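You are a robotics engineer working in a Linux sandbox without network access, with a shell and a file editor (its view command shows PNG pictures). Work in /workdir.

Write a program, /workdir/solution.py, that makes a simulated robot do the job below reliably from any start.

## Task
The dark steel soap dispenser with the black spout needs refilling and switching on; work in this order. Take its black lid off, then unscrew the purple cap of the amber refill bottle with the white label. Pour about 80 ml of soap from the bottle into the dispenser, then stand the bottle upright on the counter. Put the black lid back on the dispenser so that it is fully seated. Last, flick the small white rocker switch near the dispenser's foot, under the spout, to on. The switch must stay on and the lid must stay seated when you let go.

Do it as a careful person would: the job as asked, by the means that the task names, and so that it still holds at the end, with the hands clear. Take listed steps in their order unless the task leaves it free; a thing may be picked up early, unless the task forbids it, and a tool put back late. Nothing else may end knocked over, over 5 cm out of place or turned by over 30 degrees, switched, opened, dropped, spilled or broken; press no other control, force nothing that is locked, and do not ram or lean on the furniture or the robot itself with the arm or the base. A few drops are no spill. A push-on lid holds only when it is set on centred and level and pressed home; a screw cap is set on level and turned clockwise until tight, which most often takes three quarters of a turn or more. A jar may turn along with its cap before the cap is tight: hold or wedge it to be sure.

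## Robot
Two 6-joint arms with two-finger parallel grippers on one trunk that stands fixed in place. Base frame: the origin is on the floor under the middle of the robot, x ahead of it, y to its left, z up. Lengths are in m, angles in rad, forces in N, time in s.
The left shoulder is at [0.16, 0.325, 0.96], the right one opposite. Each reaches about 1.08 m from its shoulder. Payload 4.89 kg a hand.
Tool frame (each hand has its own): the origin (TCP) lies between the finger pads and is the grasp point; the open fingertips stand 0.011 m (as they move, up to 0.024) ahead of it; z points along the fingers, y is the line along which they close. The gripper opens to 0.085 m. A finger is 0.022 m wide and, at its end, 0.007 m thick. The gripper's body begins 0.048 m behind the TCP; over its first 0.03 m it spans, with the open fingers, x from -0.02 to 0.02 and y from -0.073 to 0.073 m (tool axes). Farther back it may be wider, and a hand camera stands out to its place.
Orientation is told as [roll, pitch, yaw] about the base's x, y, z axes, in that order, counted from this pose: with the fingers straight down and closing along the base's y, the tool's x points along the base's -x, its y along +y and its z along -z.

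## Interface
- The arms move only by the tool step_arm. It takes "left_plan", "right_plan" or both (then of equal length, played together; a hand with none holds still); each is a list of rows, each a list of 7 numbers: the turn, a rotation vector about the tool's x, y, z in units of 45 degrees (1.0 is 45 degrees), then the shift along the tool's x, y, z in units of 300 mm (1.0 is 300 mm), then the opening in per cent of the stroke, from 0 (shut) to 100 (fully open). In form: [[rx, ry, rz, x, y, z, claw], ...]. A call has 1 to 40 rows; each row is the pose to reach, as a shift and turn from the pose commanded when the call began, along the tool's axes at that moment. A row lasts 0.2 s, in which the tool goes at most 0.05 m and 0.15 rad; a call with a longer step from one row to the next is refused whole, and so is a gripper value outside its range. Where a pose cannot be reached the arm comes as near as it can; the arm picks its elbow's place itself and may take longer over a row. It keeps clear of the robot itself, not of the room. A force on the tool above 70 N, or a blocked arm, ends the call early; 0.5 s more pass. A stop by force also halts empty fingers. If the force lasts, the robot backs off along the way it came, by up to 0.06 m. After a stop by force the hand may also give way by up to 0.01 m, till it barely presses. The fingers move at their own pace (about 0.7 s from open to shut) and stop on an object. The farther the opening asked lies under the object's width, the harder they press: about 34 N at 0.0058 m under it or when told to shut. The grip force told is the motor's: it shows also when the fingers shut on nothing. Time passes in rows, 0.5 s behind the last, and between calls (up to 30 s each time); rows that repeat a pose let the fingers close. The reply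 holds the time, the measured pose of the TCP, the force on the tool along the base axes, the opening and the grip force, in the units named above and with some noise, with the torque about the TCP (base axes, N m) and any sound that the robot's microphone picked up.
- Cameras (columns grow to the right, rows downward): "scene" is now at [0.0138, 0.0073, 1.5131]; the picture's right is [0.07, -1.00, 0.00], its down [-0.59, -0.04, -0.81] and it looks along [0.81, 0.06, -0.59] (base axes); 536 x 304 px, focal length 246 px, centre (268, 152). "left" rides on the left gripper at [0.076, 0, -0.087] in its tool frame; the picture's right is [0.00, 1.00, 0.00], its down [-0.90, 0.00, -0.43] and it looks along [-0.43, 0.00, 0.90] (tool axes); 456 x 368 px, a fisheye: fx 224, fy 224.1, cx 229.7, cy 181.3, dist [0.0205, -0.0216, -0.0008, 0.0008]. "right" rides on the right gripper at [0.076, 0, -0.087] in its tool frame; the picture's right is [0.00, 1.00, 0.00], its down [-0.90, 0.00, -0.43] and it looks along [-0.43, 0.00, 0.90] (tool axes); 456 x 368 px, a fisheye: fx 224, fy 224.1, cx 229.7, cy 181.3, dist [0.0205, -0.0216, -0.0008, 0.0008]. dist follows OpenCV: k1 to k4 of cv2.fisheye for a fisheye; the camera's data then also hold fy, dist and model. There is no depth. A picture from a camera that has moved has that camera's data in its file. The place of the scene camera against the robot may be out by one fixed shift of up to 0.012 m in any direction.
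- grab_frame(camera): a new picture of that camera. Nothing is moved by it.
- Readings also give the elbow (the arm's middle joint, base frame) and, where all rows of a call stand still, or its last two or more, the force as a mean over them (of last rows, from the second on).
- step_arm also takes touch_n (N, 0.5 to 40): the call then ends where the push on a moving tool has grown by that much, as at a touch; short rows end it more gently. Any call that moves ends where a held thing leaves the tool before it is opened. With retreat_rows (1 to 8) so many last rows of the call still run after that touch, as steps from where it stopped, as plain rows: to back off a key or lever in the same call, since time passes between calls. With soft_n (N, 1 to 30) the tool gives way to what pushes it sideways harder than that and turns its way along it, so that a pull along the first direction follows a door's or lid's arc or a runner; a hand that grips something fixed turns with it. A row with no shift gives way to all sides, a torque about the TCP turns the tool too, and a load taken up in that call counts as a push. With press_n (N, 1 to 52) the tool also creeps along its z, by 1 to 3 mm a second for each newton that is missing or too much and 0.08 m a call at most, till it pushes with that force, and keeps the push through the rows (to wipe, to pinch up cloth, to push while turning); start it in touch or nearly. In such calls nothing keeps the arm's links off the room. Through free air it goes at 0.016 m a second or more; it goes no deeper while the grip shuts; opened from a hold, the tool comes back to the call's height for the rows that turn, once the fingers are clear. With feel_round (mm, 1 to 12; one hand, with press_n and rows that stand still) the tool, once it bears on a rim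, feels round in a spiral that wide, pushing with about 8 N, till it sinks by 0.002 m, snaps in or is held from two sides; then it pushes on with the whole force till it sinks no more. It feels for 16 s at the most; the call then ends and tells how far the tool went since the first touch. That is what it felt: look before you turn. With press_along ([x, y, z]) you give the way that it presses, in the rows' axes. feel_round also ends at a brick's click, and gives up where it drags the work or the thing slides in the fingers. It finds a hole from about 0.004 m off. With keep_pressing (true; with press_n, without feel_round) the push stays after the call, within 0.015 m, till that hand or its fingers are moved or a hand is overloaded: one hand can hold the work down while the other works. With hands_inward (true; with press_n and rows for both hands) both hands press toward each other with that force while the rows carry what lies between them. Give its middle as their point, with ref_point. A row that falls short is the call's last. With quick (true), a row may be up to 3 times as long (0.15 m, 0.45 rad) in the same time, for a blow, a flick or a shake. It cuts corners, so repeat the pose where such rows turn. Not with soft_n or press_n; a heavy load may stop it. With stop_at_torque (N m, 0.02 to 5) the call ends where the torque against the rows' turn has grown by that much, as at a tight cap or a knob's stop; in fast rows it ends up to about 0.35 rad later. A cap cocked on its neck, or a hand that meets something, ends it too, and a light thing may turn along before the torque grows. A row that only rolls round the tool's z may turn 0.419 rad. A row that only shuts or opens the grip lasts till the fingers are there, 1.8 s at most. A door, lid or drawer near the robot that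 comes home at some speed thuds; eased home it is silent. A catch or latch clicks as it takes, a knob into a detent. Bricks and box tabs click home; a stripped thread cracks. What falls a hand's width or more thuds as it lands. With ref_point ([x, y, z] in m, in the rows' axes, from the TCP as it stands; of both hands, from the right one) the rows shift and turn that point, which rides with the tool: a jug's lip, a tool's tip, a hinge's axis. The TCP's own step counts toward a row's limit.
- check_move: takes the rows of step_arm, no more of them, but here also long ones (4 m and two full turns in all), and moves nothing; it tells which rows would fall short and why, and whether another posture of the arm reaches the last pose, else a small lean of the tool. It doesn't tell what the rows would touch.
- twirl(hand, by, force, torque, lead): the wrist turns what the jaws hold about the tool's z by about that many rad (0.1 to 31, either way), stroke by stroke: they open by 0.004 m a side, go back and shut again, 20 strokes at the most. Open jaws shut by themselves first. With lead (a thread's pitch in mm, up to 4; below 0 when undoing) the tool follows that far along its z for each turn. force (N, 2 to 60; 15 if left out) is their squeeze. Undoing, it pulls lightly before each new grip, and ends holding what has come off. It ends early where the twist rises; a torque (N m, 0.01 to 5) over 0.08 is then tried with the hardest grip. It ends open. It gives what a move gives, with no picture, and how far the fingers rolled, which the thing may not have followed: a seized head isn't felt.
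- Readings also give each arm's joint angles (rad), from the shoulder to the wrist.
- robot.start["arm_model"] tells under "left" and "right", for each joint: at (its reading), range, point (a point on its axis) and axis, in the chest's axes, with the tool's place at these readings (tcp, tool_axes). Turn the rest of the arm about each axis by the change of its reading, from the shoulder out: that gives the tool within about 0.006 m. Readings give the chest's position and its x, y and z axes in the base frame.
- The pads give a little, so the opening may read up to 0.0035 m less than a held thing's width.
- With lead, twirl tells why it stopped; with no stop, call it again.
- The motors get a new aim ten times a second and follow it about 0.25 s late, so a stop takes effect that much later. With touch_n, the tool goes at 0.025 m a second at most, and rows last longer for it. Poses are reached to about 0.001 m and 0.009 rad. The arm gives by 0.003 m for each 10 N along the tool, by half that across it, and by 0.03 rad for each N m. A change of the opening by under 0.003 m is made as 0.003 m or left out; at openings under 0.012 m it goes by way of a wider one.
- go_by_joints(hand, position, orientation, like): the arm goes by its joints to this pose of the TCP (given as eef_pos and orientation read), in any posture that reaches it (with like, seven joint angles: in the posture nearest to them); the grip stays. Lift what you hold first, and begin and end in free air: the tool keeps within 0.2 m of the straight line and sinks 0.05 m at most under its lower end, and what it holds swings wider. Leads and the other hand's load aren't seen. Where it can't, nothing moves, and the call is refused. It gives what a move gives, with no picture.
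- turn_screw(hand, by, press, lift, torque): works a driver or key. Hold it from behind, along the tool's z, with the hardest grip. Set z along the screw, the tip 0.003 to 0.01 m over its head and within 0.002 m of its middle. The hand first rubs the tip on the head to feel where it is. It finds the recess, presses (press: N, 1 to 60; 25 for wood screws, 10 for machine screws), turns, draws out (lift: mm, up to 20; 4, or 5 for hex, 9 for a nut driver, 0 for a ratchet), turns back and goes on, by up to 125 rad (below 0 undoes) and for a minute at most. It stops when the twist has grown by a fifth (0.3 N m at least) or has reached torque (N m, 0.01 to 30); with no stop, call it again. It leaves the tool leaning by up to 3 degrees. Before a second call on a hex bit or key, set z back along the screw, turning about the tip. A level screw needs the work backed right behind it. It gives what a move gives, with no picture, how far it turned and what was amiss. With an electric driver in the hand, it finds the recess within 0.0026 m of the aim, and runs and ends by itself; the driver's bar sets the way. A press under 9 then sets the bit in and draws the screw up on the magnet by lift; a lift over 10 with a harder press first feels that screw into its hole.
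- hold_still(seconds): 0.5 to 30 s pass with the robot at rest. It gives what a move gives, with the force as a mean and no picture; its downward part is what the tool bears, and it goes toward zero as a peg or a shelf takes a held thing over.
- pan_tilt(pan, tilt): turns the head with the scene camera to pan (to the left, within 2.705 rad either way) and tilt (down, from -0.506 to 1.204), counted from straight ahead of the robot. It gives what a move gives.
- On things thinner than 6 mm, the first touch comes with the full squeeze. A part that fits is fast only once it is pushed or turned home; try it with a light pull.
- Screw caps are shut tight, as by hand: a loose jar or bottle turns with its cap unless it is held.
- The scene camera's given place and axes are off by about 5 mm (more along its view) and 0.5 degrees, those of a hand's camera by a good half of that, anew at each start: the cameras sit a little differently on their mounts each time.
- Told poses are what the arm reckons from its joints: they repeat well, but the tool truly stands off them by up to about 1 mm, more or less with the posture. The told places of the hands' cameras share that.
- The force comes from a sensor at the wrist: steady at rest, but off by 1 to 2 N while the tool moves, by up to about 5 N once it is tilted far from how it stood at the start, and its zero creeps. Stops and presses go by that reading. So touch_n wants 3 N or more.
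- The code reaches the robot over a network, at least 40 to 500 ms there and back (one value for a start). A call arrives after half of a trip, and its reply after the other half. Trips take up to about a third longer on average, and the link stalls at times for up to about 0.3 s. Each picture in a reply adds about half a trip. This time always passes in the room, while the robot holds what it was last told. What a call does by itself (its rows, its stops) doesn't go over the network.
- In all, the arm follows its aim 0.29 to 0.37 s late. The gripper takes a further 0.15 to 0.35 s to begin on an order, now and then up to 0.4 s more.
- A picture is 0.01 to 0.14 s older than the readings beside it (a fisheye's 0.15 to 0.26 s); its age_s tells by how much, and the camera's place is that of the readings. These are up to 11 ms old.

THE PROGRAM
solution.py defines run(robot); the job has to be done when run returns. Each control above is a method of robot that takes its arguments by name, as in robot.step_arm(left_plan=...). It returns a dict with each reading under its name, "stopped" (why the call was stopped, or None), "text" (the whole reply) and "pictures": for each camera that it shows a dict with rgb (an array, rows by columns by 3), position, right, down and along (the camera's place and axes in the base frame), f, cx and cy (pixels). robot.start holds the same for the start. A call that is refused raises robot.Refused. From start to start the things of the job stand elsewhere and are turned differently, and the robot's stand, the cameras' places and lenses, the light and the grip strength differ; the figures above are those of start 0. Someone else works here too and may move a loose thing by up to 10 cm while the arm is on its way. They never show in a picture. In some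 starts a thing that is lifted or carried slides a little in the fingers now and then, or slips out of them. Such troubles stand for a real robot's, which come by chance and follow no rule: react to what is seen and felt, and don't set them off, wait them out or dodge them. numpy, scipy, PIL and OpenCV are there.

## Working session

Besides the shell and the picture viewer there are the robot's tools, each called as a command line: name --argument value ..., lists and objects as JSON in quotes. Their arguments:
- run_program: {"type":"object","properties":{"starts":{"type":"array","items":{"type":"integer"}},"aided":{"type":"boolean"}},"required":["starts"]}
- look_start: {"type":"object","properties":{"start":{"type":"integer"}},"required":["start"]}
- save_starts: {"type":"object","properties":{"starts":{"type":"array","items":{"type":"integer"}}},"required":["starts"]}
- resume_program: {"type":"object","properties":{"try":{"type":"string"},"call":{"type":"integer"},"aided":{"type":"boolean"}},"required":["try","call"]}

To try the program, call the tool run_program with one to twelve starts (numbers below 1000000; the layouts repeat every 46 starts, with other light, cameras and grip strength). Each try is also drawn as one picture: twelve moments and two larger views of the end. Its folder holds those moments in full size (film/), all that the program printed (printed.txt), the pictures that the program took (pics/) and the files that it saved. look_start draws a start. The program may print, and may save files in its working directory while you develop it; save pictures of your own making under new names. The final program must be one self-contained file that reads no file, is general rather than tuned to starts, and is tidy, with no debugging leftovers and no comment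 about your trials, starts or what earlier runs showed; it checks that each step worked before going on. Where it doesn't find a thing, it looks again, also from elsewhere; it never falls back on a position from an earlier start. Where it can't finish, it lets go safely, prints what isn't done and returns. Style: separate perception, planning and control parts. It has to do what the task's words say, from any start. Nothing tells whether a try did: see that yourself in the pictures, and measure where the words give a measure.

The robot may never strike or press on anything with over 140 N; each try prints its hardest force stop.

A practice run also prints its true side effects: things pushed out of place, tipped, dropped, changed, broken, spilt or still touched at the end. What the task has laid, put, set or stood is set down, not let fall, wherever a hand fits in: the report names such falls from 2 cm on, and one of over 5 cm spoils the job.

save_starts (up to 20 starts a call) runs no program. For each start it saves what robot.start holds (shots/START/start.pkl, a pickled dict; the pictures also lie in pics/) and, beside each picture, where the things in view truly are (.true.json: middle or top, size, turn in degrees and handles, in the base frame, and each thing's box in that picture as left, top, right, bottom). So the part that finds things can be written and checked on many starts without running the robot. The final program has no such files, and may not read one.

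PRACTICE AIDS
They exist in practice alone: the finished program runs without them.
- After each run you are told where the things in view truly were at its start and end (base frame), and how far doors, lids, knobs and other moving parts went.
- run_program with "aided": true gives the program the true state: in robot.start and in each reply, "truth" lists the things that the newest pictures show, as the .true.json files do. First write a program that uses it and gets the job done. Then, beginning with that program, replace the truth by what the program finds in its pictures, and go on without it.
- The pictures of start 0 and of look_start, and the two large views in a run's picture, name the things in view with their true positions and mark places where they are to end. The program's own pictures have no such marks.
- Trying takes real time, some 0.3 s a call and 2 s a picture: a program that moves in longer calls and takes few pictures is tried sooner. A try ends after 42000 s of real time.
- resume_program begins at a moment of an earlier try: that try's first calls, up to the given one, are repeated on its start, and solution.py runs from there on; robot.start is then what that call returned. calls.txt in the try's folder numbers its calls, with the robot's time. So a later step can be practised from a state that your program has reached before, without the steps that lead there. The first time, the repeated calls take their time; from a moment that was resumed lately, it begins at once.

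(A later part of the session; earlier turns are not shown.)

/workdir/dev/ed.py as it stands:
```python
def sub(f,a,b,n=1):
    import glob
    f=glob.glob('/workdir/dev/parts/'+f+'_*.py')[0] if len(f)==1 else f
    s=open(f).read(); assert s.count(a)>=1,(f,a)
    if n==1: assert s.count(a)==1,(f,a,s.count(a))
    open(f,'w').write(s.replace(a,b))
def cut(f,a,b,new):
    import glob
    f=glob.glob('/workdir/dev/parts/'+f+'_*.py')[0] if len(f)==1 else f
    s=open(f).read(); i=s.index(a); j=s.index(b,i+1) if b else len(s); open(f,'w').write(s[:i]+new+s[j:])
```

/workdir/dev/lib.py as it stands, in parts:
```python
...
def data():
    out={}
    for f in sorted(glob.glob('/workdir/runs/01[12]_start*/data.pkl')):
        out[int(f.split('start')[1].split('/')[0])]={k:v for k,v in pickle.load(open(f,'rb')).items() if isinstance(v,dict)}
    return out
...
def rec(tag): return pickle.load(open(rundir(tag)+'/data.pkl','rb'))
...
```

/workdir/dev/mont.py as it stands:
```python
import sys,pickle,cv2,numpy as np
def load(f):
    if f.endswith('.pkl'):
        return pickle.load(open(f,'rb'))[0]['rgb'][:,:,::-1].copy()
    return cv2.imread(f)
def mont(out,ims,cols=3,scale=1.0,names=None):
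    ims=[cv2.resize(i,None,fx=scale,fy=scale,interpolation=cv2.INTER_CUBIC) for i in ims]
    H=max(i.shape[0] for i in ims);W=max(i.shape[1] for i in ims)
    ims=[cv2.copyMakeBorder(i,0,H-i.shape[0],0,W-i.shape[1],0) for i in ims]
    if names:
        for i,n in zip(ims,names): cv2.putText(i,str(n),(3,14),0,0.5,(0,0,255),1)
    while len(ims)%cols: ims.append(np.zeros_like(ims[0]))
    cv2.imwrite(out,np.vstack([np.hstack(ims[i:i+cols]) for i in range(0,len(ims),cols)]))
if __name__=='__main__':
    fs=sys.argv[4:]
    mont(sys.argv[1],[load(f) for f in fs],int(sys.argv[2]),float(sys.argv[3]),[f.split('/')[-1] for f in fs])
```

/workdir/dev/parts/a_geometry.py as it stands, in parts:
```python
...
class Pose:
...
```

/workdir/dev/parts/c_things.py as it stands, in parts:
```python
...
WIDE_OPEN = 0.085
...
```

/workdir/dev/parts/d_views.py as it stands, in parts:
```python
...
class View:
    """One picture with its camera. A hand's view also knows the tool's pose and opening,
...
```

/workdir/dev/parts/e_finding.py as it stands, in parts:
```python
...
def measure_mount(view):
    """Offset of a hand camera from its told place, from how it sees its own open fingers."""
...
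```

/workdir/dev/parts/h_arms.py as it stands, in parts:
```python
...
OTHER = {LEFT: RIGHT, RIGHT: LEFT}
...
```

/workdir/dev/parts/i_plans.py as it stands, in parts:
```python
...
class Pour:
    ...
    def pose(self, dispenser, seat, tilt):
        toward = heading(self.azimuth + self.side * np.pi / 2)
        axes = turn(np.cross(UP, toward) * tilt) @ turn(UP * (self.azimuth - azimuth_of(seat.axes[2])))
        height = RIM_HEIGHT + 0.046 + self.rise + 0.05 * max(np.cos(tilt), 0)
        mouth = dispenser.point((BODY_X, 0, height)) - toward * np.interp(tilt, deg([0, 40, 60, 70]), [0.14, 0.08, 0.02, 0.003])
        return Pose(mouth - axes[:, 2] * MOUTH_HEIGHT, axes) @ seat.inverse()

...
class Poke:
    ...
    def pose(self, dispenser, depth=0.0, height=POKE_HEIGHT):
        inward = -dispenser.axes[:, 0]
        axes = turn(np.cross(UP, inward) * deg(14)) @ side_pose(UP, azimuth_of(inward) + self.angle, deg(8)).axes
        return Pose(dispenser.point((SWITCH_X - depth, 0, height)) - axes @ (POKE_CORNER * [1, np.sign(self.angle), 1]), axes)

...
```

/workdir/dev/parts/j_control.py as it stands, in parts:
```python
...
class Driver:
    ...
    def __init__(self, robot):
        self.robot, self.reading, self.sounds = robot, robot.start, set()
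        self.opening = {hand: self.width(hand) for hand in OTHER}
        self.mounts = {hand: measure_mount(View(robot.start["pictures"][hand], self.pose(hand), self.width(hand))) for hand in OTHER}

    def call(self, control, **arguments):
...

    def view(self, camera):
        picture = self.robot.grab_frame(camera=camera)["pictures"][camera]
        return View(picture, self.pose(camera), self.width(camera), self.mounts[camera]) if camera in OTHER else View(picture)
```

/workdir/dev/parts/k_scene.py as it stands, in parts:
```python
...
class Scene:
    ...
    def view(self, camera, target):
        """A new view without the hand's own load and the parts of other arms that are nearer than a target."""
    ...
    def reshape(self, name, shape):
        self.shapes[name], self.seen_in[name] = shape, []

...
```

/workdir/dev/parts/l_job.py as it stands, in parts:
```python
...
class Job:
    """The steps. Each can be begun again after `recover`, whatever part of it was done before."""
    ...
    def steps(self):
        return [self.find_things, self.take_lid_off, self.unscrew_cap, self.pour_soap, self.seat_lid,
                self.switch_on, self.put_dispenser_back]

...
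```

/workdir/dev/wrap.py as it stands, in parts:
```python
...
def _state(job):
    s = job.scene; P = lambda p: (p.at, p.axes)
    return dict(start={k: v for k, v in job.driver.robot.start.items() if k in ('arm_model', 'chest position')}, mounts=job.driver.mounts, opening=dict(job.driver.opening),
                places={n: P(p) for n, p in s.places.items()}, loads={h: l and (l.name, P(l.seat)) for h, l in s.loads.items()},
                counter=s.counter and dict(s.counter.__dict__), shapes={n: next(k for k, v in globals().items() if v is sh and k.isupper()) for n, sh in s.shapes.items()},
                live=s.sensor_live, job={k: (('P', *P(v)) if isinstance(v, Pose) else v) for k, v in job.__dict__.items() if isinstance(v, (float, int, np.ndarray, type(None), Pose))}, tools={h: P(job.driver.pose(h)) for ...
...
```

```bash
cd /workdir/dev && cat parts/l_job.py
```

```text
# ======================================================================================
# The job
# ======================================================================================

WANTED_ML, SHORT_ML = 80.0, 7.0
CLEAR_LEVEL = 4.0  # lead of the best soap level over any other
SETBACKS_ALLOWED = 8
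TROUBLES = (Setback, ArithmeticError, LookupError, ValueError, cv2.error)


class Job:
    """The steps. Each can be begun again after `recover`, whatever part of it was done before."""

    def __init__(self, robot):
        self.driver = Driver(robot)
        self.scene = Scene(self.driver, {hand: Arm(robot.start, hand) for hand in OTHER})
        self.hands = Hands(self.driver, self.scene)
        self.home = self.left_at = None  # where the dispenser belongs, and where the robot last left it
        self.bottle_home = self.first_level = None
        self.tilt_reached, self.pours_failed = 0.0, 0
        self.lid_loose = self.switched = False

    def steps(self):
        return [self.find_things, self.take_lid_off, self.unscrew_cap, self.pour_soap, self.seat_lid,
                self.switch_on, self.put_dispenser_back]

    # ---- finding and making room

    def find_things(self):
        """find the dispenser and the bottle"""
        driver, scene, views = self.driver, self.scene, []
        driver.call("pan_tilt", pan=0.0, tilt=0.62)
        if driver.pose(RIGHT).axes[2, 2] < -0.9:
            driver.move(RIGHT, Pose(np.array([0.45, -0.45, 1.25]), FINGERS_DOWN), 0.04)
            driver.go_by_joints(RIGHT, PARKED[RIGHT], scene.arms[RIGHT].joints(PARKED[RIGHT]))
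        for lookouts in LOOKOUTS:
            for hand in OTHER:
                for pose in (lookouts[hand], PARKED[hand]):
                    driver.move(hand, pose, 0.04)
                    if pose is lookouts[hand] or lookouts is LOOKOUTS[0]:
                        views.append(scene.view(hand, WORKSPACE))
            if scene.survey(views + [scene.view("scene", WORKSPACE)]):
                self.home = self.left_at = scene.places["dispenser"]
                self.bottle_home = scene.places["bottle"].at
                return
        raise Setback("they are not in sight")

    def recover(self):
        """Empties and parks the hands, and finds everything anew."""
        scene, hands, driver = self.scene, self.hands, self.driver
        if not scene.counter:
            return
        last = {name: place.at for name, place in scene.places.items()}
        for hand in OTHER:
            if scene.carried(hand):
                last[scene.loads[hand].name] = driver.pose(hand).at
        self.clear_hands()
        last.update({name: place.at for name, place in scene.places.items()})
        for name in ("dispenser", "bottle"):
            require(hands.find(name, last.get(name, WORKSPACE)), f"the {name} does not stand anywhere in sight")
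        self.left_at = self.left_at or scene.places["dispenser"]
        if self.lid_loose:
            scene.places.pop("lid", None)
            scene.reshape("dispenser", OPEN_DISPENSER if hands.find("lid", last.get("lid", last["dispenser"])) else CLOSED_DISPENSER)
        if scene.shapes["bottle"] is OPEN_BOTTLE:
            scene.places.pop("cap", None)
            bottle = scene.places["bottle"]
            if not hands.find("cap", last.get("cap", bottle.at)) and is_capped(scene.view(RIGHT, bottle.at), bottle):
                scene.reshape("bottle", CAPPED_BOTTLE)

    def clear_hands(self):
        order = sorted(OTHER, key=lambda hand: bool(self.scene.loads[hand]) + (hand == RIGHT) / 2)
        for hand in order:
            self.hands.free(hand)
            self.hands.try_travel(hand, PARKED[hand])
        for hand in order:
            self.hands.park(hand)
            self.driver.grip(hand, WIDE_OPEN)

    def dispenser_home(self):
        """Where the dispenser belongs; if someone else moves it, that place moves along."""
        here = self.scene.places.get("dispenser")
        if not (here and self.left_at):
            return self.home
        return Pose.standing(self.home.at + here.at - self.left_at.at, self.home.yaw + here.yaw - self.left_at.yaw)

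    def reserved(self):
        """Balls over the place that the dispenser goes back to."""
        return placed(CARRIED["dispenser"], self.dispenser_home())

    def carry_dispenser(self, place):
        self.home, self.left_at = self.dispenser_home(), None
        self.hands.set_down(LEFT, place)
        self.left_at = self.scene.places["dispenser"]

    def move_bottle(self, wish, clear_of, suits=lambda world: True):
        self.hands.grasp(RIGHT, "bottle", plan_bottle_grasp)
        world, load = self.scene.world, self.scene.loads[RIGHT]
        place = plan_bottle_place(world, load, world.spots_for("bottle", wish, clear_of), suits)
        self.hands.set_down(RIGHT, require(place, "there is no place for the bottle"))

    def bring_within_reach(self, *needs):
        """Moves the dispenser if, and only as far as, the planners in `needs` cannot find a way otherwise."""
        world = self.scene.world.without_arms()
        if not all(need(world.having(bottle=None)) for need in needs):
            self.clear_hands()
            place = require(plan_dispenser_place(world, needs), "the dispenser is out of reach")
            self.hands.grasp(LEFT, "dispenser", lambda world: plan_body_grip(world, place))
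            self.carry_dispenser(place)
            self.hands.release(LEFT)
            self.hands.park(LEFT)

    # ---- opening

    def take_lid_off(self):
        """take the lid off"""
        scene, hands, driver = self.scene, self.hands, self.driver
        if "lid" in scene.places:
            return
        self.bring_within_reach(plan_steadying, plan_pour)
        if not plan_steadying(scene.world):
            hold = require(plan_steadying(scene.world.having(bottle=None)), "there is no room to hold the dispenser")
            swept = scene.world.with_arm(RIGHT, way_in(hold, STANDOFF[RIGHT]), WIDE_OPEN).bulk[RIGHT]
            self.move_bottle(scene.places["bottle"].at, np.vstack([swept, self.reserved()]))
            hands.release(RIGHT)
        hands.grasp(RIGHT, "dispenser", plan_steadying)
        hands.approach(LEFT, "dispenser", plan_lid_pull)
        hands.close(LEFT, "lid", scene.places["dispenser"] @ LID_SEAT)
        self.lid_loose = True
        driver.push(LEFT, UP * 0.035, 0.0015)
        scene.check_load(LEFT)
        require(abs(driver.force(LEFT)[2]) < 4, "the lid does not come off")
        scene.reshape("dispenser", OPEN_DISPENSER)
        hands.lay_aside(LEFT, scene.places["dispenser"].at + 0.14 * heading(deg(100)), self.reserved())
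        scene.track("lid", LEFT)
        hands.release(RIGHT)
        hands.park(LEFT)

    def unscrew_cap(self):
        """unscrew the cap"""
        scene, hands, driver = self.scene, self.hands, self.driver
        if self.first_level is None:
            self.first_level = self.gauge_full_bottle()
        if scene.shapes["bottle"] is OPEN_BOTTLE:
            return
        hands.grasp(RIGHT, "bottle", plan_bottle_grasp)
        if not plan_twist(scene.world):
            self.move_bottle(scene.places["bottle"].at, self.reserved(), plan_twist)
        hands.approach(LEFT, "bottle", plan_twist, CAP_STANDOFF)
        off = any("still held" in driver.call("twirl", hand=LEFT, by=-7, force=30, torque=2, lead=-3)["text"] for _ in range(3))
        require(off, "the cap does not come off its thread")
        scene.reshape("bottle", OPEN_BOTTLE)
        hands.close(LEFT, "cap", Pose(driver.pose(LEFT).at - UP * (CAP_GRIP_HEIGHT - CAP_BOTTOM)))
        driver.move(LEFT, driver.pose(LEFT).raised(0.022), 0.004, touch_n=8)
        scene.check_load(LEFT)
        hands.lay_aside(LEFT, scene.places["bottle"].at + 0.12 * heading(deg(90)), self.reserved())

    # ---- pouring

    def gauge_soap(self, highest):
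        """The level in the standing bottle and how clearly it shows, from one side after another."""
        scene, sightings, level, lead = self.scene, [], 0.0, 0.0
        for hand in (RIGHT, LEFT):
            self.hands.park(OTHER[hand])
            for _ in self.hands.visit(hand, plan_looks(scene.world, hand, scene.places["bottle"].at + UP * 0.05, 0.26, deg(58))):
                place = scene.track("bottle", hand)
                if shows_inside(scene.seen_in["bottle"][-1], place):
                    sightings.append((scene.seen_in["bottle"][-1], place))
                    level, lead = measure_level(sightings, highest)
                if len(sightings) >= (2 if lead >= CLEAR_LEVEL else 3):
                    self.hands.park(LEFT)
                    return level, lead
        self.hands.park(LEFT)
        return level, lead

    def gauge_full_bottle(self):
        """Turns the label out of the way if need be."""
        scene, hands = self.scene, self.hands
        for _ in range(3):
            level, lead = self.gauge_soap(0.11)
            if lead >= CLEAR_LEVEL / 2:
                return level
            hands.grasp(RIGHT, "bottle", lambda world: plan_bottle_grasp(world, SWINGS_DOWN))
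            place = plan_bottle_turn(scene.world, scene.loads[RIGHT])
            hands.set_down(RIGHT, require(place, "there is no room to turn the bottle"))
            hands.release(RIGHT)
        raise Setback("the soap's level does not show")

    def pour_soap(self):
        """pour the soap and stand the bottle on the counter"""
        keep = (self.first_level - BOTTLE_FLOOR) * ML_PER_METRE - WANTED_ML
        tilt = tilt_leaving(keep)
        for _ in range(4):
            if self.tilt_reached:
                level, lead = self.gauge_soap(self.first_level + 0.002)
                left = (level - BOTTLE_FLOOR) * ML_PER_METRE
                if lead < CLEAR_LEVEL / 2 or left < max(keep, 0) + SHORT_ML or self.tilt_reached >= STEEPEST:
                    self.hands.park(RIGHT)
                    return
                tilt = min(self.tilt_reached + tilt_leaving(keep) - tilt_leaving(left), STEEPEST)
            self.tip_bottle(tilt)
            self.stand_bottle()
        raise Setback("too little soap comes out")

    def tip_bottle(self, tilt):
        """Rolls the bottle over the dispenser to the angle at which all but the wanted amount stays in."""
        scene, hands, driver = self.scene, self.hands, self.driver
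        self.bring_within_reach(plan_pour)
        hands.grasp(RIGHT, "bottle", plan_bottle_grasp)
        dispenser = scene.places["dispenser"]
        plan = plan_watched_pour(scene.world, scene.loads[RIGHT], driver.pose(RIGHT), self.pours_failed)
        pour, looks = require(plan, "there is no room to pour")
        self.pours_failed += 1
        require(next(hands.visit(LEFT, looks), None), "there is no view of the dispenser")
        self.confirm_dispenser(dispenser)
        hands.travel(RIGHT, pour.pose(scene.places["dispenser"], hands.lift(RIGHT).seat, 0.0))
        tilts = [0.0, deg(60), deg(85), tilt]
        try:
            for start, end in zip(tilts, tilts[1:]):
                self.roll_bottle(pour, start, end, scene.check_load(RIGHT).seat, self.confirm_dispenser(dispenser))
            self.tilt_reached, self.pours_failed = tilt, self.pours_failed - 1
            driver.wait(12)
        finally:
            self.right_bottle(pour)

    def confirm_dispenser(self, planned_for):
        place = self.scene.track("dispenser", LEFT)
        require(planned_for.gap_to(place)[0] < 0.02, "the dispenser has been moved")
        return place

    def roll_bottle(self, pour, start, end, seat, dispenser):
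        tilts = np.linspace(start, end, int(abs(end - start) / deg(4)) + 2)
        self.driver.follow(RIGHT, [pour.pose(dispenser, seat, tilt) for tilt in tilts])

    def right_bottle(self, pour):
        """Rolls the bottle back the way it came, pausing for the last drops."""
        if self.scene.holds(RIGHT, "bottle"):
            seat = self.scene.loads[RIGHT].seat
            tilt = (self.driver.pose(RIGHT) @ seat).lean
            dispenser = Pose(self.driver.pose(RIGHT).at - pour.pose(Pose(np.zeros(3)), seat, tilt).at)
            self.roll_bottle(pour, tilt, min(tilt, deg(75)), seat, dispenser)
            self.driver.wait(1.5)
            self.roll_bottle(pour, min(tilt, deg(75)), 0.0, seat, dispenser)

    def stand_bottle(self):
        """Stands the bottle about where it was, but clear of the hand's way to the switch."""
        scene = self.scene
        switching = plan_switching(scene.world.having(bottle=None))
        keep = [self.reserved(), np.array([(*scene.places["dispenser"].at, 0.14)])]
        if switching:
            keep.append(scene.world.with_arm(RIGHT, switching[2].sweep(switching[1]), 0.0).bulk[RIGHT])
        self.move_bottle(self.bottle_home, np.vstack(keep))
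        self.hands.release(RIGHT)

    # ---- closing and switching on

    def seat_lid(self):
        """put the lid back on"""
        scene, hands, driver = self.scene, self.hands, self.driver
        if not self.lid_loose:
            return
        self.take_lid_off()
        self.bring_within_reach(plan_lid_pull)
        hands.grasp(LEFT, "lid", plan_lid_pick)
        hands.lift(LEFT)
        scene.put("dispenser", scene.places["dispenser"])
        for aside, height in ((0.05, 0.04), (0.035, 0.028), (0.0, 0.024)):
            over = scene.places["dispenser"] @ LID_SEAT @ scene.check_load(LEFT).seat.inverse()
            if hands.try_travel(LEFT, over.shifted(UP * height - aside * unit(over.axes[:, 0] * [1, 1, 0]))) or not aside:
                scene.track("dispenser", LEFT)
        require(any(self.press_lid(offset) for offset in [np.zeros(3), *ring([0.003], 0.0, count=6)]), "the lid does not snap on")
        self.lid_loose = False
        scene.reshape("dispenser", CLOSED_DISPENSER)
        hands.release(LEFT)

    def press_lid(self, offset):
        """Sets the lid on the rim and presses harder and harder; tells whether it snapped in or holds against a pull."""
        scene, hands, driver = self.scene, self.hands, self.driver
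        goal = scene.places["dispenser"] @ LID_SEAT.shifted(offset) @ scene.check_load(LEFT).seat.inverse()
        require(driver.pose(LEFT).gap_to(goal)[0] < 0.04, "the dispenser has been moved")
        driver.move(LEFT, goal.raised(0.012), 0.008)
        driver.move(LEFT, goal.raised(0.007), 0.008)
        require(driver.push(LEFT, -UP * 0.018, 0.0012, touch_n=4), "the lid did not meet the rim")
        driver.sounds.clear()
        for newtons in (18, 30, 48):
            hands.bear_down(LEFT, newtons)
            if "snap" in driver.sounds:
                hands.bear_down(LEFT, 3)
                return True
        hands.bear_down(LEFT, 3)
        if driver.push(LEFT, UP * 0.008, 0.001, touch_n=5) and driver.force(LEFT)[2] < -1.5:
            hands.bear_down(LEFT, 30)
            hands.bear_down(LEFT, 3)
            return True
        return False

    def switch_on(self):
        """flick the switch on"""
        scene, hands, driver = self.scene, self.hands, self.driver
        if self.switched:
            return
        hands.grasp(LEFT, "dispenser", lambda world: require(plan_switching(world), "the switch is out of reach")[0])
        _, place, poke = require(plan_switching(scene.world, [driver.pose(LEFT)]), "the switch is out of reach")
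        if max(place.gap_to(scene.places["dispenser"])) > 0.001:
            self.carry_dispenser(place)
        driver.grip(RIGHT, 0.0)
        hands.bear_down(LEFT, 12)
        for back in (0.07, 0.03):
            hands.travel(RIGHT, poke.ready(scene.places["dispenser"]).backed(back))
            scene.track("dispenser", RIGHT, close=True)
        for hold, push, higher in ((12, 10, 0.0), (28, 20, 0.0), (28, 20, 0.003), (45, 36, 0.001)):
            hands.bear_down(LEFT, hold)
            if self.poke_switch(poke, push, higher):
                break
        driver.move(RIGHT, poke.ready(scene.places["dispenser"]).backed(0.09))
        hands.bear_down(LEFT, 3)
        require(self.switched, "the switch did not click")
        scene.sensor_live = True
        hands.park(RIGHT)

    def poke_switch(self, poke, newtons, higher):
        driver, dispenser = self.driver, self.scene.places["dispenser"].raised(higher)
        driver.move(RIGHT, poke.ready(dispenser), 0.01, touch_n=6)
        driver.sounds.clear()
        driver.push(RIGHT, poke.pose(dispenser, 0.009 + 0.0003 * newtons).at - driver.pose(RIGHT).at, 0.001, touch_n=newtons)
        self.switched = "click" in driver.sounds
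        driver.move(RIGHT, poke.ready(dispenser), 0.008)
        return self.switched

    def put_dispenser_back(self):
        """leave the dispenser where it stood, with the hands clear"""
        scene, hands = self.scene, self.hands
        home = self.dispenser_home()
        distance, angle = scene.places["dispenser"].gap_to(home)
        if distance > 0.015 or angle > deg(8):
            if scene.loads[LEFT] and moving_room(scene.world.having(beam=None), self.driver.pose(LEFT), home, setting_room) < MARGIN:
                hands.release(LEFT)
            hands.grasp(LEFT, "dispenser", lambda world: plan_body_grip(world.having(beam=None), home))
            self.carry_dispenser(home)
        if scene.loads[LEFT]:
            hands.release(LEFT)
        scene.track("dispenser", LEFT)
        hands.park(LEFT)

    def give_up(self):
        """Sets down what is still held, straight down if need be, and takes the hands away."""
        for hand in OTHER if self.scene.counter else ():
            with contextlib.suppress(*TROUBLES):
                self.hands.free(hand)
            with contextlib.suppress(*TROUBLES):
                if self.scene.loads[hand]:
                    any(self.driver.push(hand, -UP * 0.06, touch_n=4) for _ in range(6))
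                    self.hands.release(hand)
                self.hands.park(hand)


def run(robot):
    job = Job(robot)
    pending, setbacks, upset = job.steps(), 0, False
    while pending:
        try:
            if upset:
                job.recover()
            upset = False
            pending[0]()
            pending.pop(0)
        except TROUBLES as trouble:
            setbacks, upset = setbacks + 1, True
            if setbacks > SETBACKS_ALLOWED:
                job.give_up()
                print(f"Stopped: {trouble}. Not done: {'; '.join(step.__doc__ for step in pending)}.")
                return
```

```bash
cd /workdir/dev && cat wrap.py lib.py resume.py g1.py ed.py lg.sh build.sh
```

```text
# ---------------- dev wrapper ----------------
import pickle as _pk, traceback as _tb, time as _tm, os as _os
_LOG = open('log.txt', 'w')
_T = {}; _VIEWS = []; _ST = {'n': 0, 't': 0, 'fit': Match(None, 0, 0)}
def log(*a):
    _LOG.write(f"[{_ST['n']} {_ST['t']:.0f}] " + ' '.join(str(x) for x in a) + '\n'); _LOG.flush()
def _r(v, k=1000, d=1): return np.round(np.asarray(v, float) * k, d).tolist()
_NAMES = {'dispenser': 'sensor soap dispenser', 'bottle': 'soap refill bottle', 'lid': 'dispenser lid', 'cap': 'bottle cap'}
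class _Proxy:
    def __init__(s, robot):
        s.r = robot; s.Refused = robot.Refused; s.start = robot.start; s.note(robot.start)
    def note(s, reply):
        for t in reply.get('truth') or []:
            old = _T.get(t['name'])
            if old and t['name'] in _NAMES.values() and np.linalg.norm(np.subtract(t['centre'], old['centre'])) > 0.003 and t['name'] not in _ST.get('held', ()):
                log('   moved', t['name'], _r(np.subtract(t['centre'], old['centre']), d=0), t.get('yaw'), old.get('yaw'))
            _T[t['name']] = t
        _ST['fresh'] = [t['name'] for t in reply.get('truth') or []]
    def __getattr__(s, name):
        def f(**kw):
            _ST['n'] += 1
            reply = getattr(s.r, name)(**kw); s.note(reply); _ST['t'] = reply.get('time', _ST['t'])
            ex = [l for l in reply['text'].split('\n') if l.startswith(('heard',))]
            if (reply.get('stopped') and 'as much as was asked' not in reply['stopped']) or ex or name == 'twirl': log('   ', name, str(reply.get('stopped'))[:90], ex, reply['text'].split('\n')[0][:200] if name == 'twirl' else '')
            return reply
        return f
def _true(name):
    key = _NAMES.get(name) or next((k for k in _T if 'cap' in k), None)
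    t = _T.get(key)
    if not t: return None
    c = np.array(t['centre'], float)
    if name == 'dispenser':
        yaw = np.radians(t['yaw'] - 90); c = c - 0.0375 * heading(yaw); c[2] -= 0.086
        return Pose.standing(c, yaw)
    return Pose.standing(c - UP * {'bottle': 0.099, 'lid': 0.007, 'cap': 0.008}[name], np.radians(t.get('yaw', 0) - 90))
def _err(name, pose):
    t = _true(name)
    if t is None: return ''
    mid = {'bottle': 0.099}.get(name, 0)
    return f"err {_r(pose.point(UP * mid) - t.at - UP * mid)} yaw {_r(wrap(pose.yaw - t.yaw), 57.3) if name in ('dispenser', 'lid') else ''} lean {_r(pose.lean, 57.3)}"
_fit = fit_outline
def fit_outline(*a, **k):
    m = _fit(*a, **k)
    if len(a[1]) == 1 and (len(a) < 5 or len(a[4]) != 4) or 'fit' not in _ST: _ST['fit'] = m
    return m
_view = Driver.view
def _v(self, camera):
    v = _view(self, camera)
    _VIEWS.append(dict(n=_ST['n'], camera=camera, tool=v.tool and (v.tool.at, v.tool.axes), width=v.width, mount=self.mounts.get(camera), truth=dict(_T), step=_ST.get('step'), pic=_ST['pic']))
    return v
_vi = View.__init__
def _vinit(self, picture, *a, **k):
    _ST['pic'] = dict(picture); _vi(self, picture, *a, **k)
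View.__init__ = _vinit
Driver.view = _v
def _hook(cls, name, after):
    f = getattr(cls, name)
    def g(self, *a, **k):
        t0 = _tm.process_time()
        try: r = f(self, *a, **k)
        except Setback as e:
            name in ('track', 'recover') and log(name, [x for x in a if isinstance(x, str)], 'SETBACK', e, 'score', _r(_ST['fit'].score, 1, 2), f'v{len(_VIEWS) - 1}'); raise
        after(self, r, _tm.process_time() - t0, *a, **k); return r
    setattr(cls, name, g)
def _tag(*t):
    if _VIEWS: _VIEWS[-1].setdefault('tags', []).append(t)
def _tracked(s, r, dt, name, hand, *a, **k):
    log('track', name, hand, f"v{len(_VIEWS) - 1} s {_ST['fit'].score:.2f} sh {_ST['fit'].shown:.2f}", _err(name, r), f'{dt:.1f}s' if dt > 1 else ''); _tag('track', name, r.at, r.axes)
_look = Scene.look_about
def _la(s, name, hand, view, match):
    r = _look(s, name, hand, view, match); log('about', name, hand, f'v{len(_VIEWS) - 3} {match.score:.2f} -> {r.score:.2f}', _r(r.pose.at - s.places[name].at, d=0)); return r
Scene.look_about = _la
_hook(Scene, 'track', _tracked)
def _checked(s, r, dt, hand, *a, **k):
    p = s.driver.pose(hand) @ r.seat; _ST['held'] = (_NAMES.get(r.name), {'bottle': 'bottle cap', 'dispenser': 'dispenser lid'}.get(r.name))
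    log('load', r.name, f"v{len(_VIEWS) - 1} s {_ST['fit'].score:.2f} sh {_ST['fit'].shown:.2f} w {s.driver.width(hand)}", _err(r.name, p), 'seat', _r(r.seat.at)); _tag('load', r.name, p.at, p.axes)
_hook(Scene, 'check_load', _checked)
_hook(Scene, 'survey', lambda s, r, dt, *a, **k: log('survey', [(n, _err(n, p)) for n, p in s.places.items()], f'{dt:.1f}s'))
_hook(Hands, 'set_down', lambda s, r, dt, hand, place, *a, **k: log('set down', hand, _r(place.at, 1, 3), _r(place.yaw, 57.3, 0), 'F', _r(s.driver.force(hand), 1), f'{dt:.1f}s'))
_hook(Hands, 'close', lambda s, r, dt, hand, name, *a, **k: log('close', hand, name, s.driver.width(hand), 'z', _r(s.driver.pose(hand).axes[:, 2], 1, 2), 'x', _r(s.driver.pose(hand).axes[:, 0], 1, 2), 'F', _r(s.driver.force(hand), 1)))
_hook(Hands, 'bear_down', lambda s, r, dt, hand, n, *a, **k: log('bear', n, _r(s.driver.force(hand), 1), _r(s.driver.pose(hand).at[2])))
_hook(Hands, 'release', lambda s, r, dt, *a, **k: _ST.update(held=()))
_hook(Hands, 'travel', lambda s, r, dt, hand, *a, **k: dt > 2 and log('travel', hand, f'{dt:.1f}s'))
_hook(Job, 'gauge_soap', lambda s, r, dt, *a, **k: log('gauge', _r(r[0]), _r(r[1], 1), f'v{len(_VIEWS) - 1}'))
_hook(Job, 'tip_bottle', lambda s, r, dt, tilt, **k: log('tipped', _r(tilt, 57.3)))
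def _state(job):
    s = job.scene; P = lambda p: (p.at, p.axes)
    return dict(start={k: v for k, v in job.driver.robot.start.items() if k in ('arm_model', 'chest position')}, mounts=job.driver.mounts, opening=dict(job.driver.opening),
                places={n: P(p) for n, p in s.places.items()}, loads={h: l and (l.name, P(l.seat)) for h, l in s.loads.items()},
                counter=s.counter and dict(s.counter.__dict__), shapes={n: next(k for k, v in globals().items() if v is sh and k.isupper()) for n, sh in s.shapes.items()},
                live=s.sensor_live, job={k: (('P', *P(v)) if isinstance(v, Pose) else v) for k, v in job.__dict__.items() if isinstance(v, (float, int, np.ndarray, type(None), Pose))}, tools={h: P(job.driver.pose(h)) for h in OTHER})
_hook(Hands, 'find', lambda s, r, dt, name, *a, **k: log('find', name, r, f"s {_ST['fit'].score:.2f}", _err(name, s.scene.places[name]) if r else ''))
_hook(Job, 'recover', lambda s, r, dt, *a, **k: (log('recovered'), _ST.update(held=())))
_hook(Job, 'poke_switch', lambda s, r, dt, p, n, h, **k: log('poke', _r(p.angle, 57.3, 0), n, h, r))
_hook(Job, 'carry_dispenser', lambda s, r, dt, p, **k: log('carried disp to', _r(p.at - s.home.at, d=0), _r(wrap(p.yaw - s.home.yaw), 57.3, 0)))
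_steps = Job.steps
def _dsteps(job):
    def wrapped(step):
        def g():
            _ST['step'] = step.__name__; log('==', step.__name__); _ST.setdefault('states', []).append((_ST['n'], step.__name__, _state(job)))
            try: return step()
            except Exception as e:
                log('SETBACK', e, '' if isinstance(e, Setback) else _tb.format_exc()[-400:], [l.name for l in _tb.extract_tb(e.__traceback__) if l.name not in 'g f require'][-4:]); _ST['states'].append((_ST['n'], 'setback', _state(job))); raise
        g.__name__ = step.__name__; g.__doc__ = step.__doc__
        return g
    return [wrapped(s) for s in _steps(job)][_ST.get('skip', 0):]
Job.steps = _dsteps
SETBACKS_ALLOWED = 3
_run = run
def run(robot):
    try: _run(_Proxy(robot))
    except Exception: print(_tb.format_exc()[-100:]); log('\n'.join(l for l in _tb.format_exc().split('\n') if '^' not in l and 'File' not in l and 'f(self' not in l))
    finally: _pk.dump(dict(views=_VIEWS, states=_ST.get('states')), open('data.pkl', 'wb'))
import sys,glob,pickle,os,time
sys.path.insert(0,'/workdir/dev')
from mont import mont
for _f in sorted(glob.glob('/workdir/dev/parts/*.py')): exec(compile(open(_f).read(),_f,'exec'))
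np.set_printoptions(precision=4, suppress=True, linewidth=200)
def data():
    out={}
    for f in sorted(glob.glob('/workdir/runs/01[12]_start*/data.pkl')):
        out[int(f.split('start')[1].split('/')[0])]={k:v for k,v in pickle.load(open(f,'rb')).items() if isinstance(v,dict)}
    return out
def mkview(e,mount=np.zeros(3)):
    if e['pic'].get('model')!='fisheye': return View(e['pic'])
    return View(e['pic'],Pose(*e['pose']),e['width'],mount)
def tdisp(T):
    d=T['sensor soap dispenser']; sp=np.radians(d['yaw']-90)
    c=np.array(d['centre'])-0.0375*heading(sp)
    if 'dispenser lid' in T and np.linalg.norm(c[:2]-T['dispenser lid']['centre'][:2])<.002: c=(c+T['dispenser lid']['centre'])/2
    c[2]=0.875; return Pose.standing(c,sp)
def tbot(T):
    c=np.array(T['soap refill bottle']['centre']); c[2]-=0.099; return Pose.standing(c)
def overlay(v,P,box=None,k=4,pad=12,col=(0,0,255),gain=1.0):
    uv=v.project(P) if P.shape[-1]==3 else P
    if box is None:
        lo=np.maximum(uv.min(0)-pad,0).astype(int); hi=np.minimum(uv.max(0)+pad,v.rgb.shape[1::-1]).astype(int)
    else: lo,hi=np.array(box[:2]),np.array(box[2:])
    im=(255*(v.rgb[lo[1]:hi[1],lo[0]:hi[0],::-1]/255.)**(1/gain)).astype(np.uint8)
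    im=cv2.resize(im,None,fx=k,fy=k,interpolation=cv2.INTER_CUBIC)
    for u in uv: cv2.circle(im,tuple(np.round((u-lo+0.5)*k-0.5).astype(int).tolist()),1,col,-1)
    return im
def rundir(tag): return sorted(glob.glob(f'/workdir/runs/*{tag}'))[-1]
def rec(tag): return pickle.load(open(rundir(tag)+'/data.pkl','rb'))
def rview(e): return View(e['pic'],Pose(*e['tool']),e['width'],e['mount']) if e['tool'] else View(e['pic'])
def world_of(st):
    arms={h:Arm(st['start'],h) for h in OTHER}; C=Counter.__new__(Counter); C.__dict__.update(st['counter'])
    W=World(arms,C,{n:Pose(*p) for n,p in st['places'].items()}); tools={h:Pose(*p) for h,p in st['tools'].items()}
    loads={h:l and Load(l[0],Pose(*l[1])) for h,l in st['loads'].items()}
    for h in OTHER: W=W.with_arm(h,[tools[h]],GRIP_WIDTH[loads[h].name] if loads[h] else st['opening'][h],loads[h] if loads[h] and loads[h].name not in W.things else None)
    return W,tools,loads
def why(W,hand,pose,width,load=None,touching=()):
    j=W.arms[hand].joints(pose)
    if j is None: return 'unreachable'
    b=W.balls(hand,pose,width,load); P,r=b[:,:3],b[:,3]; top,cl=W.counter.distance(P)-r
    g={'top':top,'clutter':cl,**{n:(distance_to(n,p,P)-r)[:-4 if n in touching else None] for n,p in W.things.items()}}
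    o=W.bulk.get(OTHER[hand],())
    if len(o): g['other']=(cdist(P,o[:,:3])-r[:,None]-o[:,3]).min(axis=1)-.005
    return {'slack':round(float(W.arms[hand].slack(j)),3),**{k:(round(float(v.min()),3),int(v.argmin())) for k,v in g.items()}}
def mapimg(C): return cv2.resize(cv2.applyColorMap(np.clip((C.top+.02)*750,0,255).astype(np.uint8),cv2.COLORMAP_JET)[20:150,30:310][::-1,::-1],None,fx=2,fy=2,interpolation=cv2.INTER_NEAREST)
def show(R,idx,size=(456,368),cols=4,out='/workdir/v/m.png',gain=1.4,draw=True):
    ims=[]
    for i in idx:
        e=R['views'][i]; v=rview(e); im=(255*(v.rgb[...,::-1]/255.)**(1/gain)).astype(np.uint8); im=cv2.resize(im,None,fx=2,fy=2,interpolation=cv2.INTER_CUBIC)
        for kind,name,at,axes in e.get('tags',[]) if draw else []:
            P,_,_={'lid':LID,'cap':CAP,'bottle':OPEN_BOTTLE,'dispenser':OPEN_DISPENSER}[name].edges(Pose(at,axes),v.eye,.006)
            for u in v.project(P): cv2.circle(im,tuple(np.round(u*2+.5).astype(int).tolist()),2,(0,0,255),-1)
        im=cv2.resize(im,size,interpolation=cv2.INTER_AREA); cv2.putText(im,str(i),(4,16),0,.6,(0,255,0),2); ims.append(im)
    while len(ims)%cols: ims.append(ims[0]*0)
    cv2.imwrite(out,np.vstack([np.hstack(ims[k:k+cols]) for k in range(0,len(ims),cols)]))
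_NM = {'dispenser': 'sensor soap dispenser', 'bottle': 'soap refill bottle', 'lid': 'dispenser lid', 'cap': 'bottle cap'}
def true(e,name):
    t=e['truth'].get(_NM[name]); c=np.array(t['centre'],float)
    if name=='dispenser':
        yaw=np.radians(t['yaw']-90); c=c-0.0375*heading(yaw); c[2]-=0.086; return Pose.standing(c,yaw)
    return Pose.standing(c-UP*{'bottle':0.099,'lid':0.007,'cap':0.008}[name],np.radians(t.get('yaw',0)-90))
def unwrap(v,p,top=.09,r=.033,step=.0002,n=220):
    a=azimuth_of(v.eye-p.at); z=np.arange(top,-.005,-step); ang=a+deg(np.linspace(-80,80,n))
    Wl=np.stack(np.broadcast_arrays(r*np.cos(ang),r*np.sin(ang),z[:,None]),-1)
    im=sample(v.rgb,v.project(p.point(Wl)),cv2.INTER_CUBIC)[...,::-1]; im=(255*(im/255.)**(1/1.4)).astype(np.uint8).copy()
    for h in range(0,int(top*1000),10): y=int((top-h/1000)/step); cv2.line(im,(0,y),(6,y),(0,255,0)); cv2.putText(im,str(h),(8,y+4),0,.35,(0,255,0))
    return im

def _restore(job, robot, folder, step):
    st = next(s for n, name, s in _pk.load(open(f'/workdir/runs/{folder}/data.pkl', 'rb'))['states'] if name == step)
    d = job.driver = Driver.__new__(Driver); d.robot, d.reading, d.sounds, d.opening, d.mounts = robot, robot.start, set(), dict(st['opening']), st['mounts']
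    if 'left_eef_pos' not in d.reading: d.wait(0.5)
    s = job.scene = Scene(d, {h: Arm(st['start'], h) for h in OTHER}); job.hands = Hands(d, s)
    s.counter = Counter.__new__(Counter); s.counter.__dict__.update(st['counter'])
    for n, p in st['places'].items(): s.put(n, Pose(*p))
    s.loads = {h: l and Load(l[0], Pose(*l[1])) for h, l in st['loads'].items()}; s.shapes = {n: globals()[k] for n, k in st['shapes'].items()}
    d.opening = {h: 0.0 if s.loads[h] else WIDE_OPEN for h in OTHER}
    s.sensor_live = st['live']; job.__dict__.update({k: Pose(*v[1:]) if isinstance(v, tuple) else v for k, v in st['job'].items()}); robot.start = {**robot.start, **st['start']}
    _ST['skip'] = [f.__name__ for f in _steps(job)].index(step)
def resume_at(folder, step): Job.__init__ = lambda job, robot: _restore(job, robot, folder, step)

def _run(robot):
    job = Job(robot); job.look_round(); s, h = job.scene, job.hands; _ST['step'] = 'looks'
    for hand in (RIGHT, LEFT):
        for slant, dist, z in ((58, .26, .05), (36, .30, .05)):
            looks = plan_looks(s.world, hand, s.places['bottle'].at + UP * z, dist, deg(slant))
            b = s.arms[hand].bearing(s.places['bottle'].at)
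            looks.sort(key=lambda p: wrap(azimuth_of(s.places['bottle'].at - p.point(CAMERA_AT)) - b))
            n = 0
            for pose in looks:
                if h.try_travel(hand, pose):
                    try: s.track('bottle', hand); n += 1; _tag('look', slant)
                    except Setback: pass
            log('looks', hand, slant, len(looks), n)
        h.park(hand)
def sub(f,a,b,n=1):
    import glob
    f=glob.glob('/workdir/dev/parts/'+f+'_*.py')[0] if len(f)==1 else f
    s=open(f).read(); assert s.count(a)>=1,(f,a)
    if n==1: assert s.count(a)==1,(f,a,s.count(a))
    open(f,'w').write(s.replace(a,b))
def cut(f,a,b,new):
    import glob
    f=glob.glob('/workdir/dev/parts/'+f+'_*.py')[0] if len(f)==1 else f
    s=open(f).read(); i=s.index(a); j=s.index(b,i+1) if b else len(s); open(f,'w').write(s[:i]+new+s[j:])
#!/bin/bash
# compact log: drops good track/load lines
for d in /workdir/runs/$1*; do echo "#### $(basename $d)"; python3 - $d/log.txt <<'P'
import sys,re
out=[]
for l in open(sys.argv[1]):
    l=l.rstrip()
    m=re.search(r'(track|load) .* s ([\d.]+) sh.*err \[([-\d.]+), ([-\d.]+), ([-\d.]+)\]',l)
    if m and float(m[2])>=.4 and max(abs(float(m[k])) for k in (3,4,5))<(4.5 if 'bottle' in l else 3.2): continue
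    if re.search(r'\] (set down|close|bear|==|survey)|heard: pop|still held',l) and 'SETBACK' not in l:
        if '==' in l: out.append('|'+l.split('== ')[1][:6]+'@'+l[1:].split()[0])
        continue
    if re.search(r'moved .* \[-?[0-4]\.0, -?[0-4]\.0, -?\d\.0\]|moved dispenser lid \[-?[01]\.0, -?[01]\.0, 3\d\.0\]',l): continue
    if 'about' in l and re.search(r'\[-?[0-4]\.0, -?[0-4]\.0, -?\d\.0\]',l) and float(re.search(r'-> ([\d.]+)',l)[1])>=.42: continue
    if 'heard' in l and ('snap' in l or 'click' in l) and 'thud' not in l: out.append(' '+re.search(r'heard: ([^\']*)',l)[1]); continue
    if re.search(r'\] (gauge|tipped|poke|carried)',l): out.append(' '+l.split('] ',1)[1]); continue
    if not l.strip() or re.match(r'\s+(try:|step\(\)|raise|return )|.*Traceback',l): continue
    out.append('\n'+re.sub(r'\s+',' ',l)[:150])
print(''.join(out))
P
done
#!/bin/bash
# build.sh [extra files]: parts (+ dev files) -> solution.py
cd /workdir/dev; cat parts/*.py "$@" > /workdir/solution.py; python3 -m py_compile /workdir/solution.py && wc -l /workdir/solution.py
```

```bash
cd /workdir/dev && cat > x.py <<'E'
exec(open('/workdir/dev/lib.py').read())
D=data(); print(sorted(D)); print({k:list(v.keys()) for k,v in D[20].items()}); 
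for k,e in D[20].items(): print(k, np.round(e['pic']['position'],2), np.round(e['pic']['along'],2))
R=rec('026_start3'); 
for e in R['views'][:5]: print(e['camera'], np.round(e['pic']['position'],2), np.round(e['pic']['along'],2))
print([(n,s) for n,s,_ in R['states']])
print(list(D[20].values())[0]['truth'].keys() if 'truth' in list(D[20].values())[0] else '')
E
python3 x.py; ls /workdir/runs | tail -20; du -sh /workdir/runs; df -h /workdir | tail -1
```

```text
[0, 1, 2, 4, 5, 7, 8, 9, 13, 16, 21, 25, 27, 31, 34]
023_start7
023_start9
024_start0
024_start1
024_start13
024_start8
025_start1
025_start10
025_start2
025_start5
025_start6
025_start9
026_start11
026_start12
026_start14
026_start15
026_start3
026_start4
026_start6
026_start7
2.2G	/workdir/runs
/dev/vda        252G  3.7G   78G   5% /Traceback (most recent call last):
  File "/workdir/dev/x.py", line 2, in <module>
    D=data(); print(sorted(D)); print({k:list(v.keys()) for k,v in D[20].items()});
                                                                   ~^^^^
KeyError: 20
```

```bash
cd /workdir/dev && cat > x.py <<'E'
exec(open('/workdir/dev/lib.py').read())
for tag in ['026_start12','026_start6','026_start11','026_start7','026_start14','025_start1','025_start9','024_start13']:
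    R=rec(tag)
    for h in ('left','right'):
        es=[e for e in R['views'] if e['camera']==h and e['width']>.084]
        t0=time.time(); M=np.array([measure_mount(View(e['pic'],Pose(*e['tool']),e['width'])) for e in es])*1000
        print(tag,h,len(es),'start',np.round(es[0]['mount']*1000,1),'m3',np.round(np.median(M[:3],0),1),'m7',np.round(np.median(M[:7],0),1),'all',np.round(np.median(M,0),1),'mad',np.round(np.median(abs(M-np.median(M,0)),0),1),round((time.time()-t0)/len(es),2))
E
python3 x.py
```

```text
026_start12 left 47 start [-3.7 -1.8  5.9] m3 [-3.4 -1.6  5.8] m7 [-3.5 -1.2  5.6] all [-3.6 -1.2  5.7] mad [0.1 0.2 0.2] 0.06
026_start12 right 24 start [-2.6  1.  -0.8] m3 [-1.7 -0.3 -0.1] m7 [-1.9 -0.2  0.1] all [-1.9 -0.3  0.1] mad [0.1 0.1 0.1] 0.07
026_start6 left 31 start [-3.4  1.7  3.8] m3 [-3.3  1.9  3.9] m7 [-3.7  1.4  3.7] all [-3.3  1.6  3.8] mad [0.2 0.2 0.1] 0.07
026_start6 right 28 start [-1.1  1.4  1.7] m3 [-1.9  2.1  1.1] m7 [-1.8  2.1  1. ] all [-1.9  2.1  1. ] mad [0.1 0.1 0.1] 0.07
026_start11 left 25 start [-2.1  1.   1.6] m3 [-2.2  1.   1.7] m7 [-2.2  0.9  1.6] all [-2.1  0.9  1. ] mad [0.1 0.2 0.2] 0.06
026_start11 right 16 start [ 4.1 -2.8 -1.2] m3 [ 2.9 -4.3 -1.4] m7 [ 3.2 -4.7 -1.1] all [ 3.2 -4.4 -1. ] mad [0.1 0.2 0.3] 0.06
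026_start7 left 28 start [-4.2  0.9  3.3] m3 [-4.3  1.1  3.4] m7 [-4.4  1.1  3.3] all [-4.5  1.2  3.4] mad [0.2 0.1 0.1] 0.06
026_start7 right 16 start [-0.1 -0.3 -0.8] m3 [ 0.5 -1.8 -0.1] m7 [ 0.5 -1.8  0.1] all [ 0.4 -1.9 -0.1] mad [0.1 0.3 0.2] 0.06
026_start14 left 23 start [-1.5 -2.3 -1.7] m3 [-1.2 -2.5 -1.6] m7 [-1.6 -2.4 -1.5] all [-1.5 -2.4 -1.6] mad [0.1 0.1 0.1] 0.06
026_start14 right 14 start [-0.3  0.8  0.2] m3 [0.8 1.5 0.5] m7 [0.7 1.5 0.5] all [0.7 1.3 0.5] mad [0.1 0.2 0.2] 0.06
025_start1 left 30 start [ 2.5 -1.2  2.4] m3 [ 2.9 -1.2  2. ] m7 [ 3.  -1.2  1.9] all [ 3.1 -1.2  1.9] mad [0.2 0.1 0.2] 0.06
025_start1 right 16 start [ 0.5 -1.3  4.3] m3 [-0.5 -2.9  4.2] m7 [-0.1 -2.8  4.1] all [-0.  -2.6  3.9] mad [0.1 0.2 0.3] 0.06
025_start9 left 29 start [ 0.9  2.  -1.3] m3 [ 1.   2.2 -1. ] m7 [ 1.   1.6 -1.2] all [ 1.   2.2 -1.2] mad [0.2 0.2 0.1] 0.06
025_start9 right 15 start [-1.8  1.3 -0.4] m3 [-2.5 -0.1 -0.9] m7 [-2.3 -0.1 -0.9] all [-2.3 -0.  -1.1] mad [0.1 0.1 0.3] 0.06
024_start13 left 40 start [ 1.6  2.1 -4.8] m3 [ 1.5  2.  -4.6] m7 [ 1.7  1.9 -4.6] all [ 1.8  1.9 -4.9] mad [0.1 0.1 0.2] 0.06
024_start13 right 31 start [-0.2  3.3  0.4] m3 [0.3 1.9 0.8] m7 [0.3 1.8 0.8] all [0.3 1.7 0.9] mad [0.1 0.2 0.2] 0.06
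```

```bash
cd /workdir/dev && cat > x.py <<'E'
exec(open('ed.py').read())
sub('j','''        self.mounts = {hand: measure_mount(View(robot.start["pictures"][hand], self.pose(hand), self.width(hand))) for hand in OTHER}
''','''        self.mounts = {hand: [] for hand in OTHER}  # every reading of each camera's offset
''')
cut('j','    def view(self, camera):',None,'''    def view(self, camera):
        picture = self.robot.grab_frame(camera=camera)["pictures"][camera]
        if camera not in OTHER:
            return View(picture)
        tool, width, mounts = self.pose(camera), self.width(camera), self.mounts[camera]
        if width > WIDE_OPEN - 0.001 or not mounts:
            mounts.append(measure_mount(View(picture, tool, width)))
        return View(picture, tool, width, np.median(mounts, axis=0))
''')
sub('wrap.py',"mount=self.mounts.get(camera)","mount=np.median(self.mounts[camera], axis=0) if camera in OTHER else None")
sub('wrap.py',"mounts=job.driver.mounts,","mounts={h: list(m) for h, m in job.driver.mounts.items()},")
sub('resume.py',"st['mounts']\n","{h: list(np.reshape(m, (-1, 3))) for h, m in st['mounts'].items()}\n")
E
python3 x.py; cat > g2.py <<'E'

def _run(robot):
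    job = Job(robot); job.steps()[0](); _ST['states'].append((_ST['n'], 'take_lid_off', _state(job)))
E
./build.sh wrap.py g2.py
```

```text
2108 /workdir/solution.py
```

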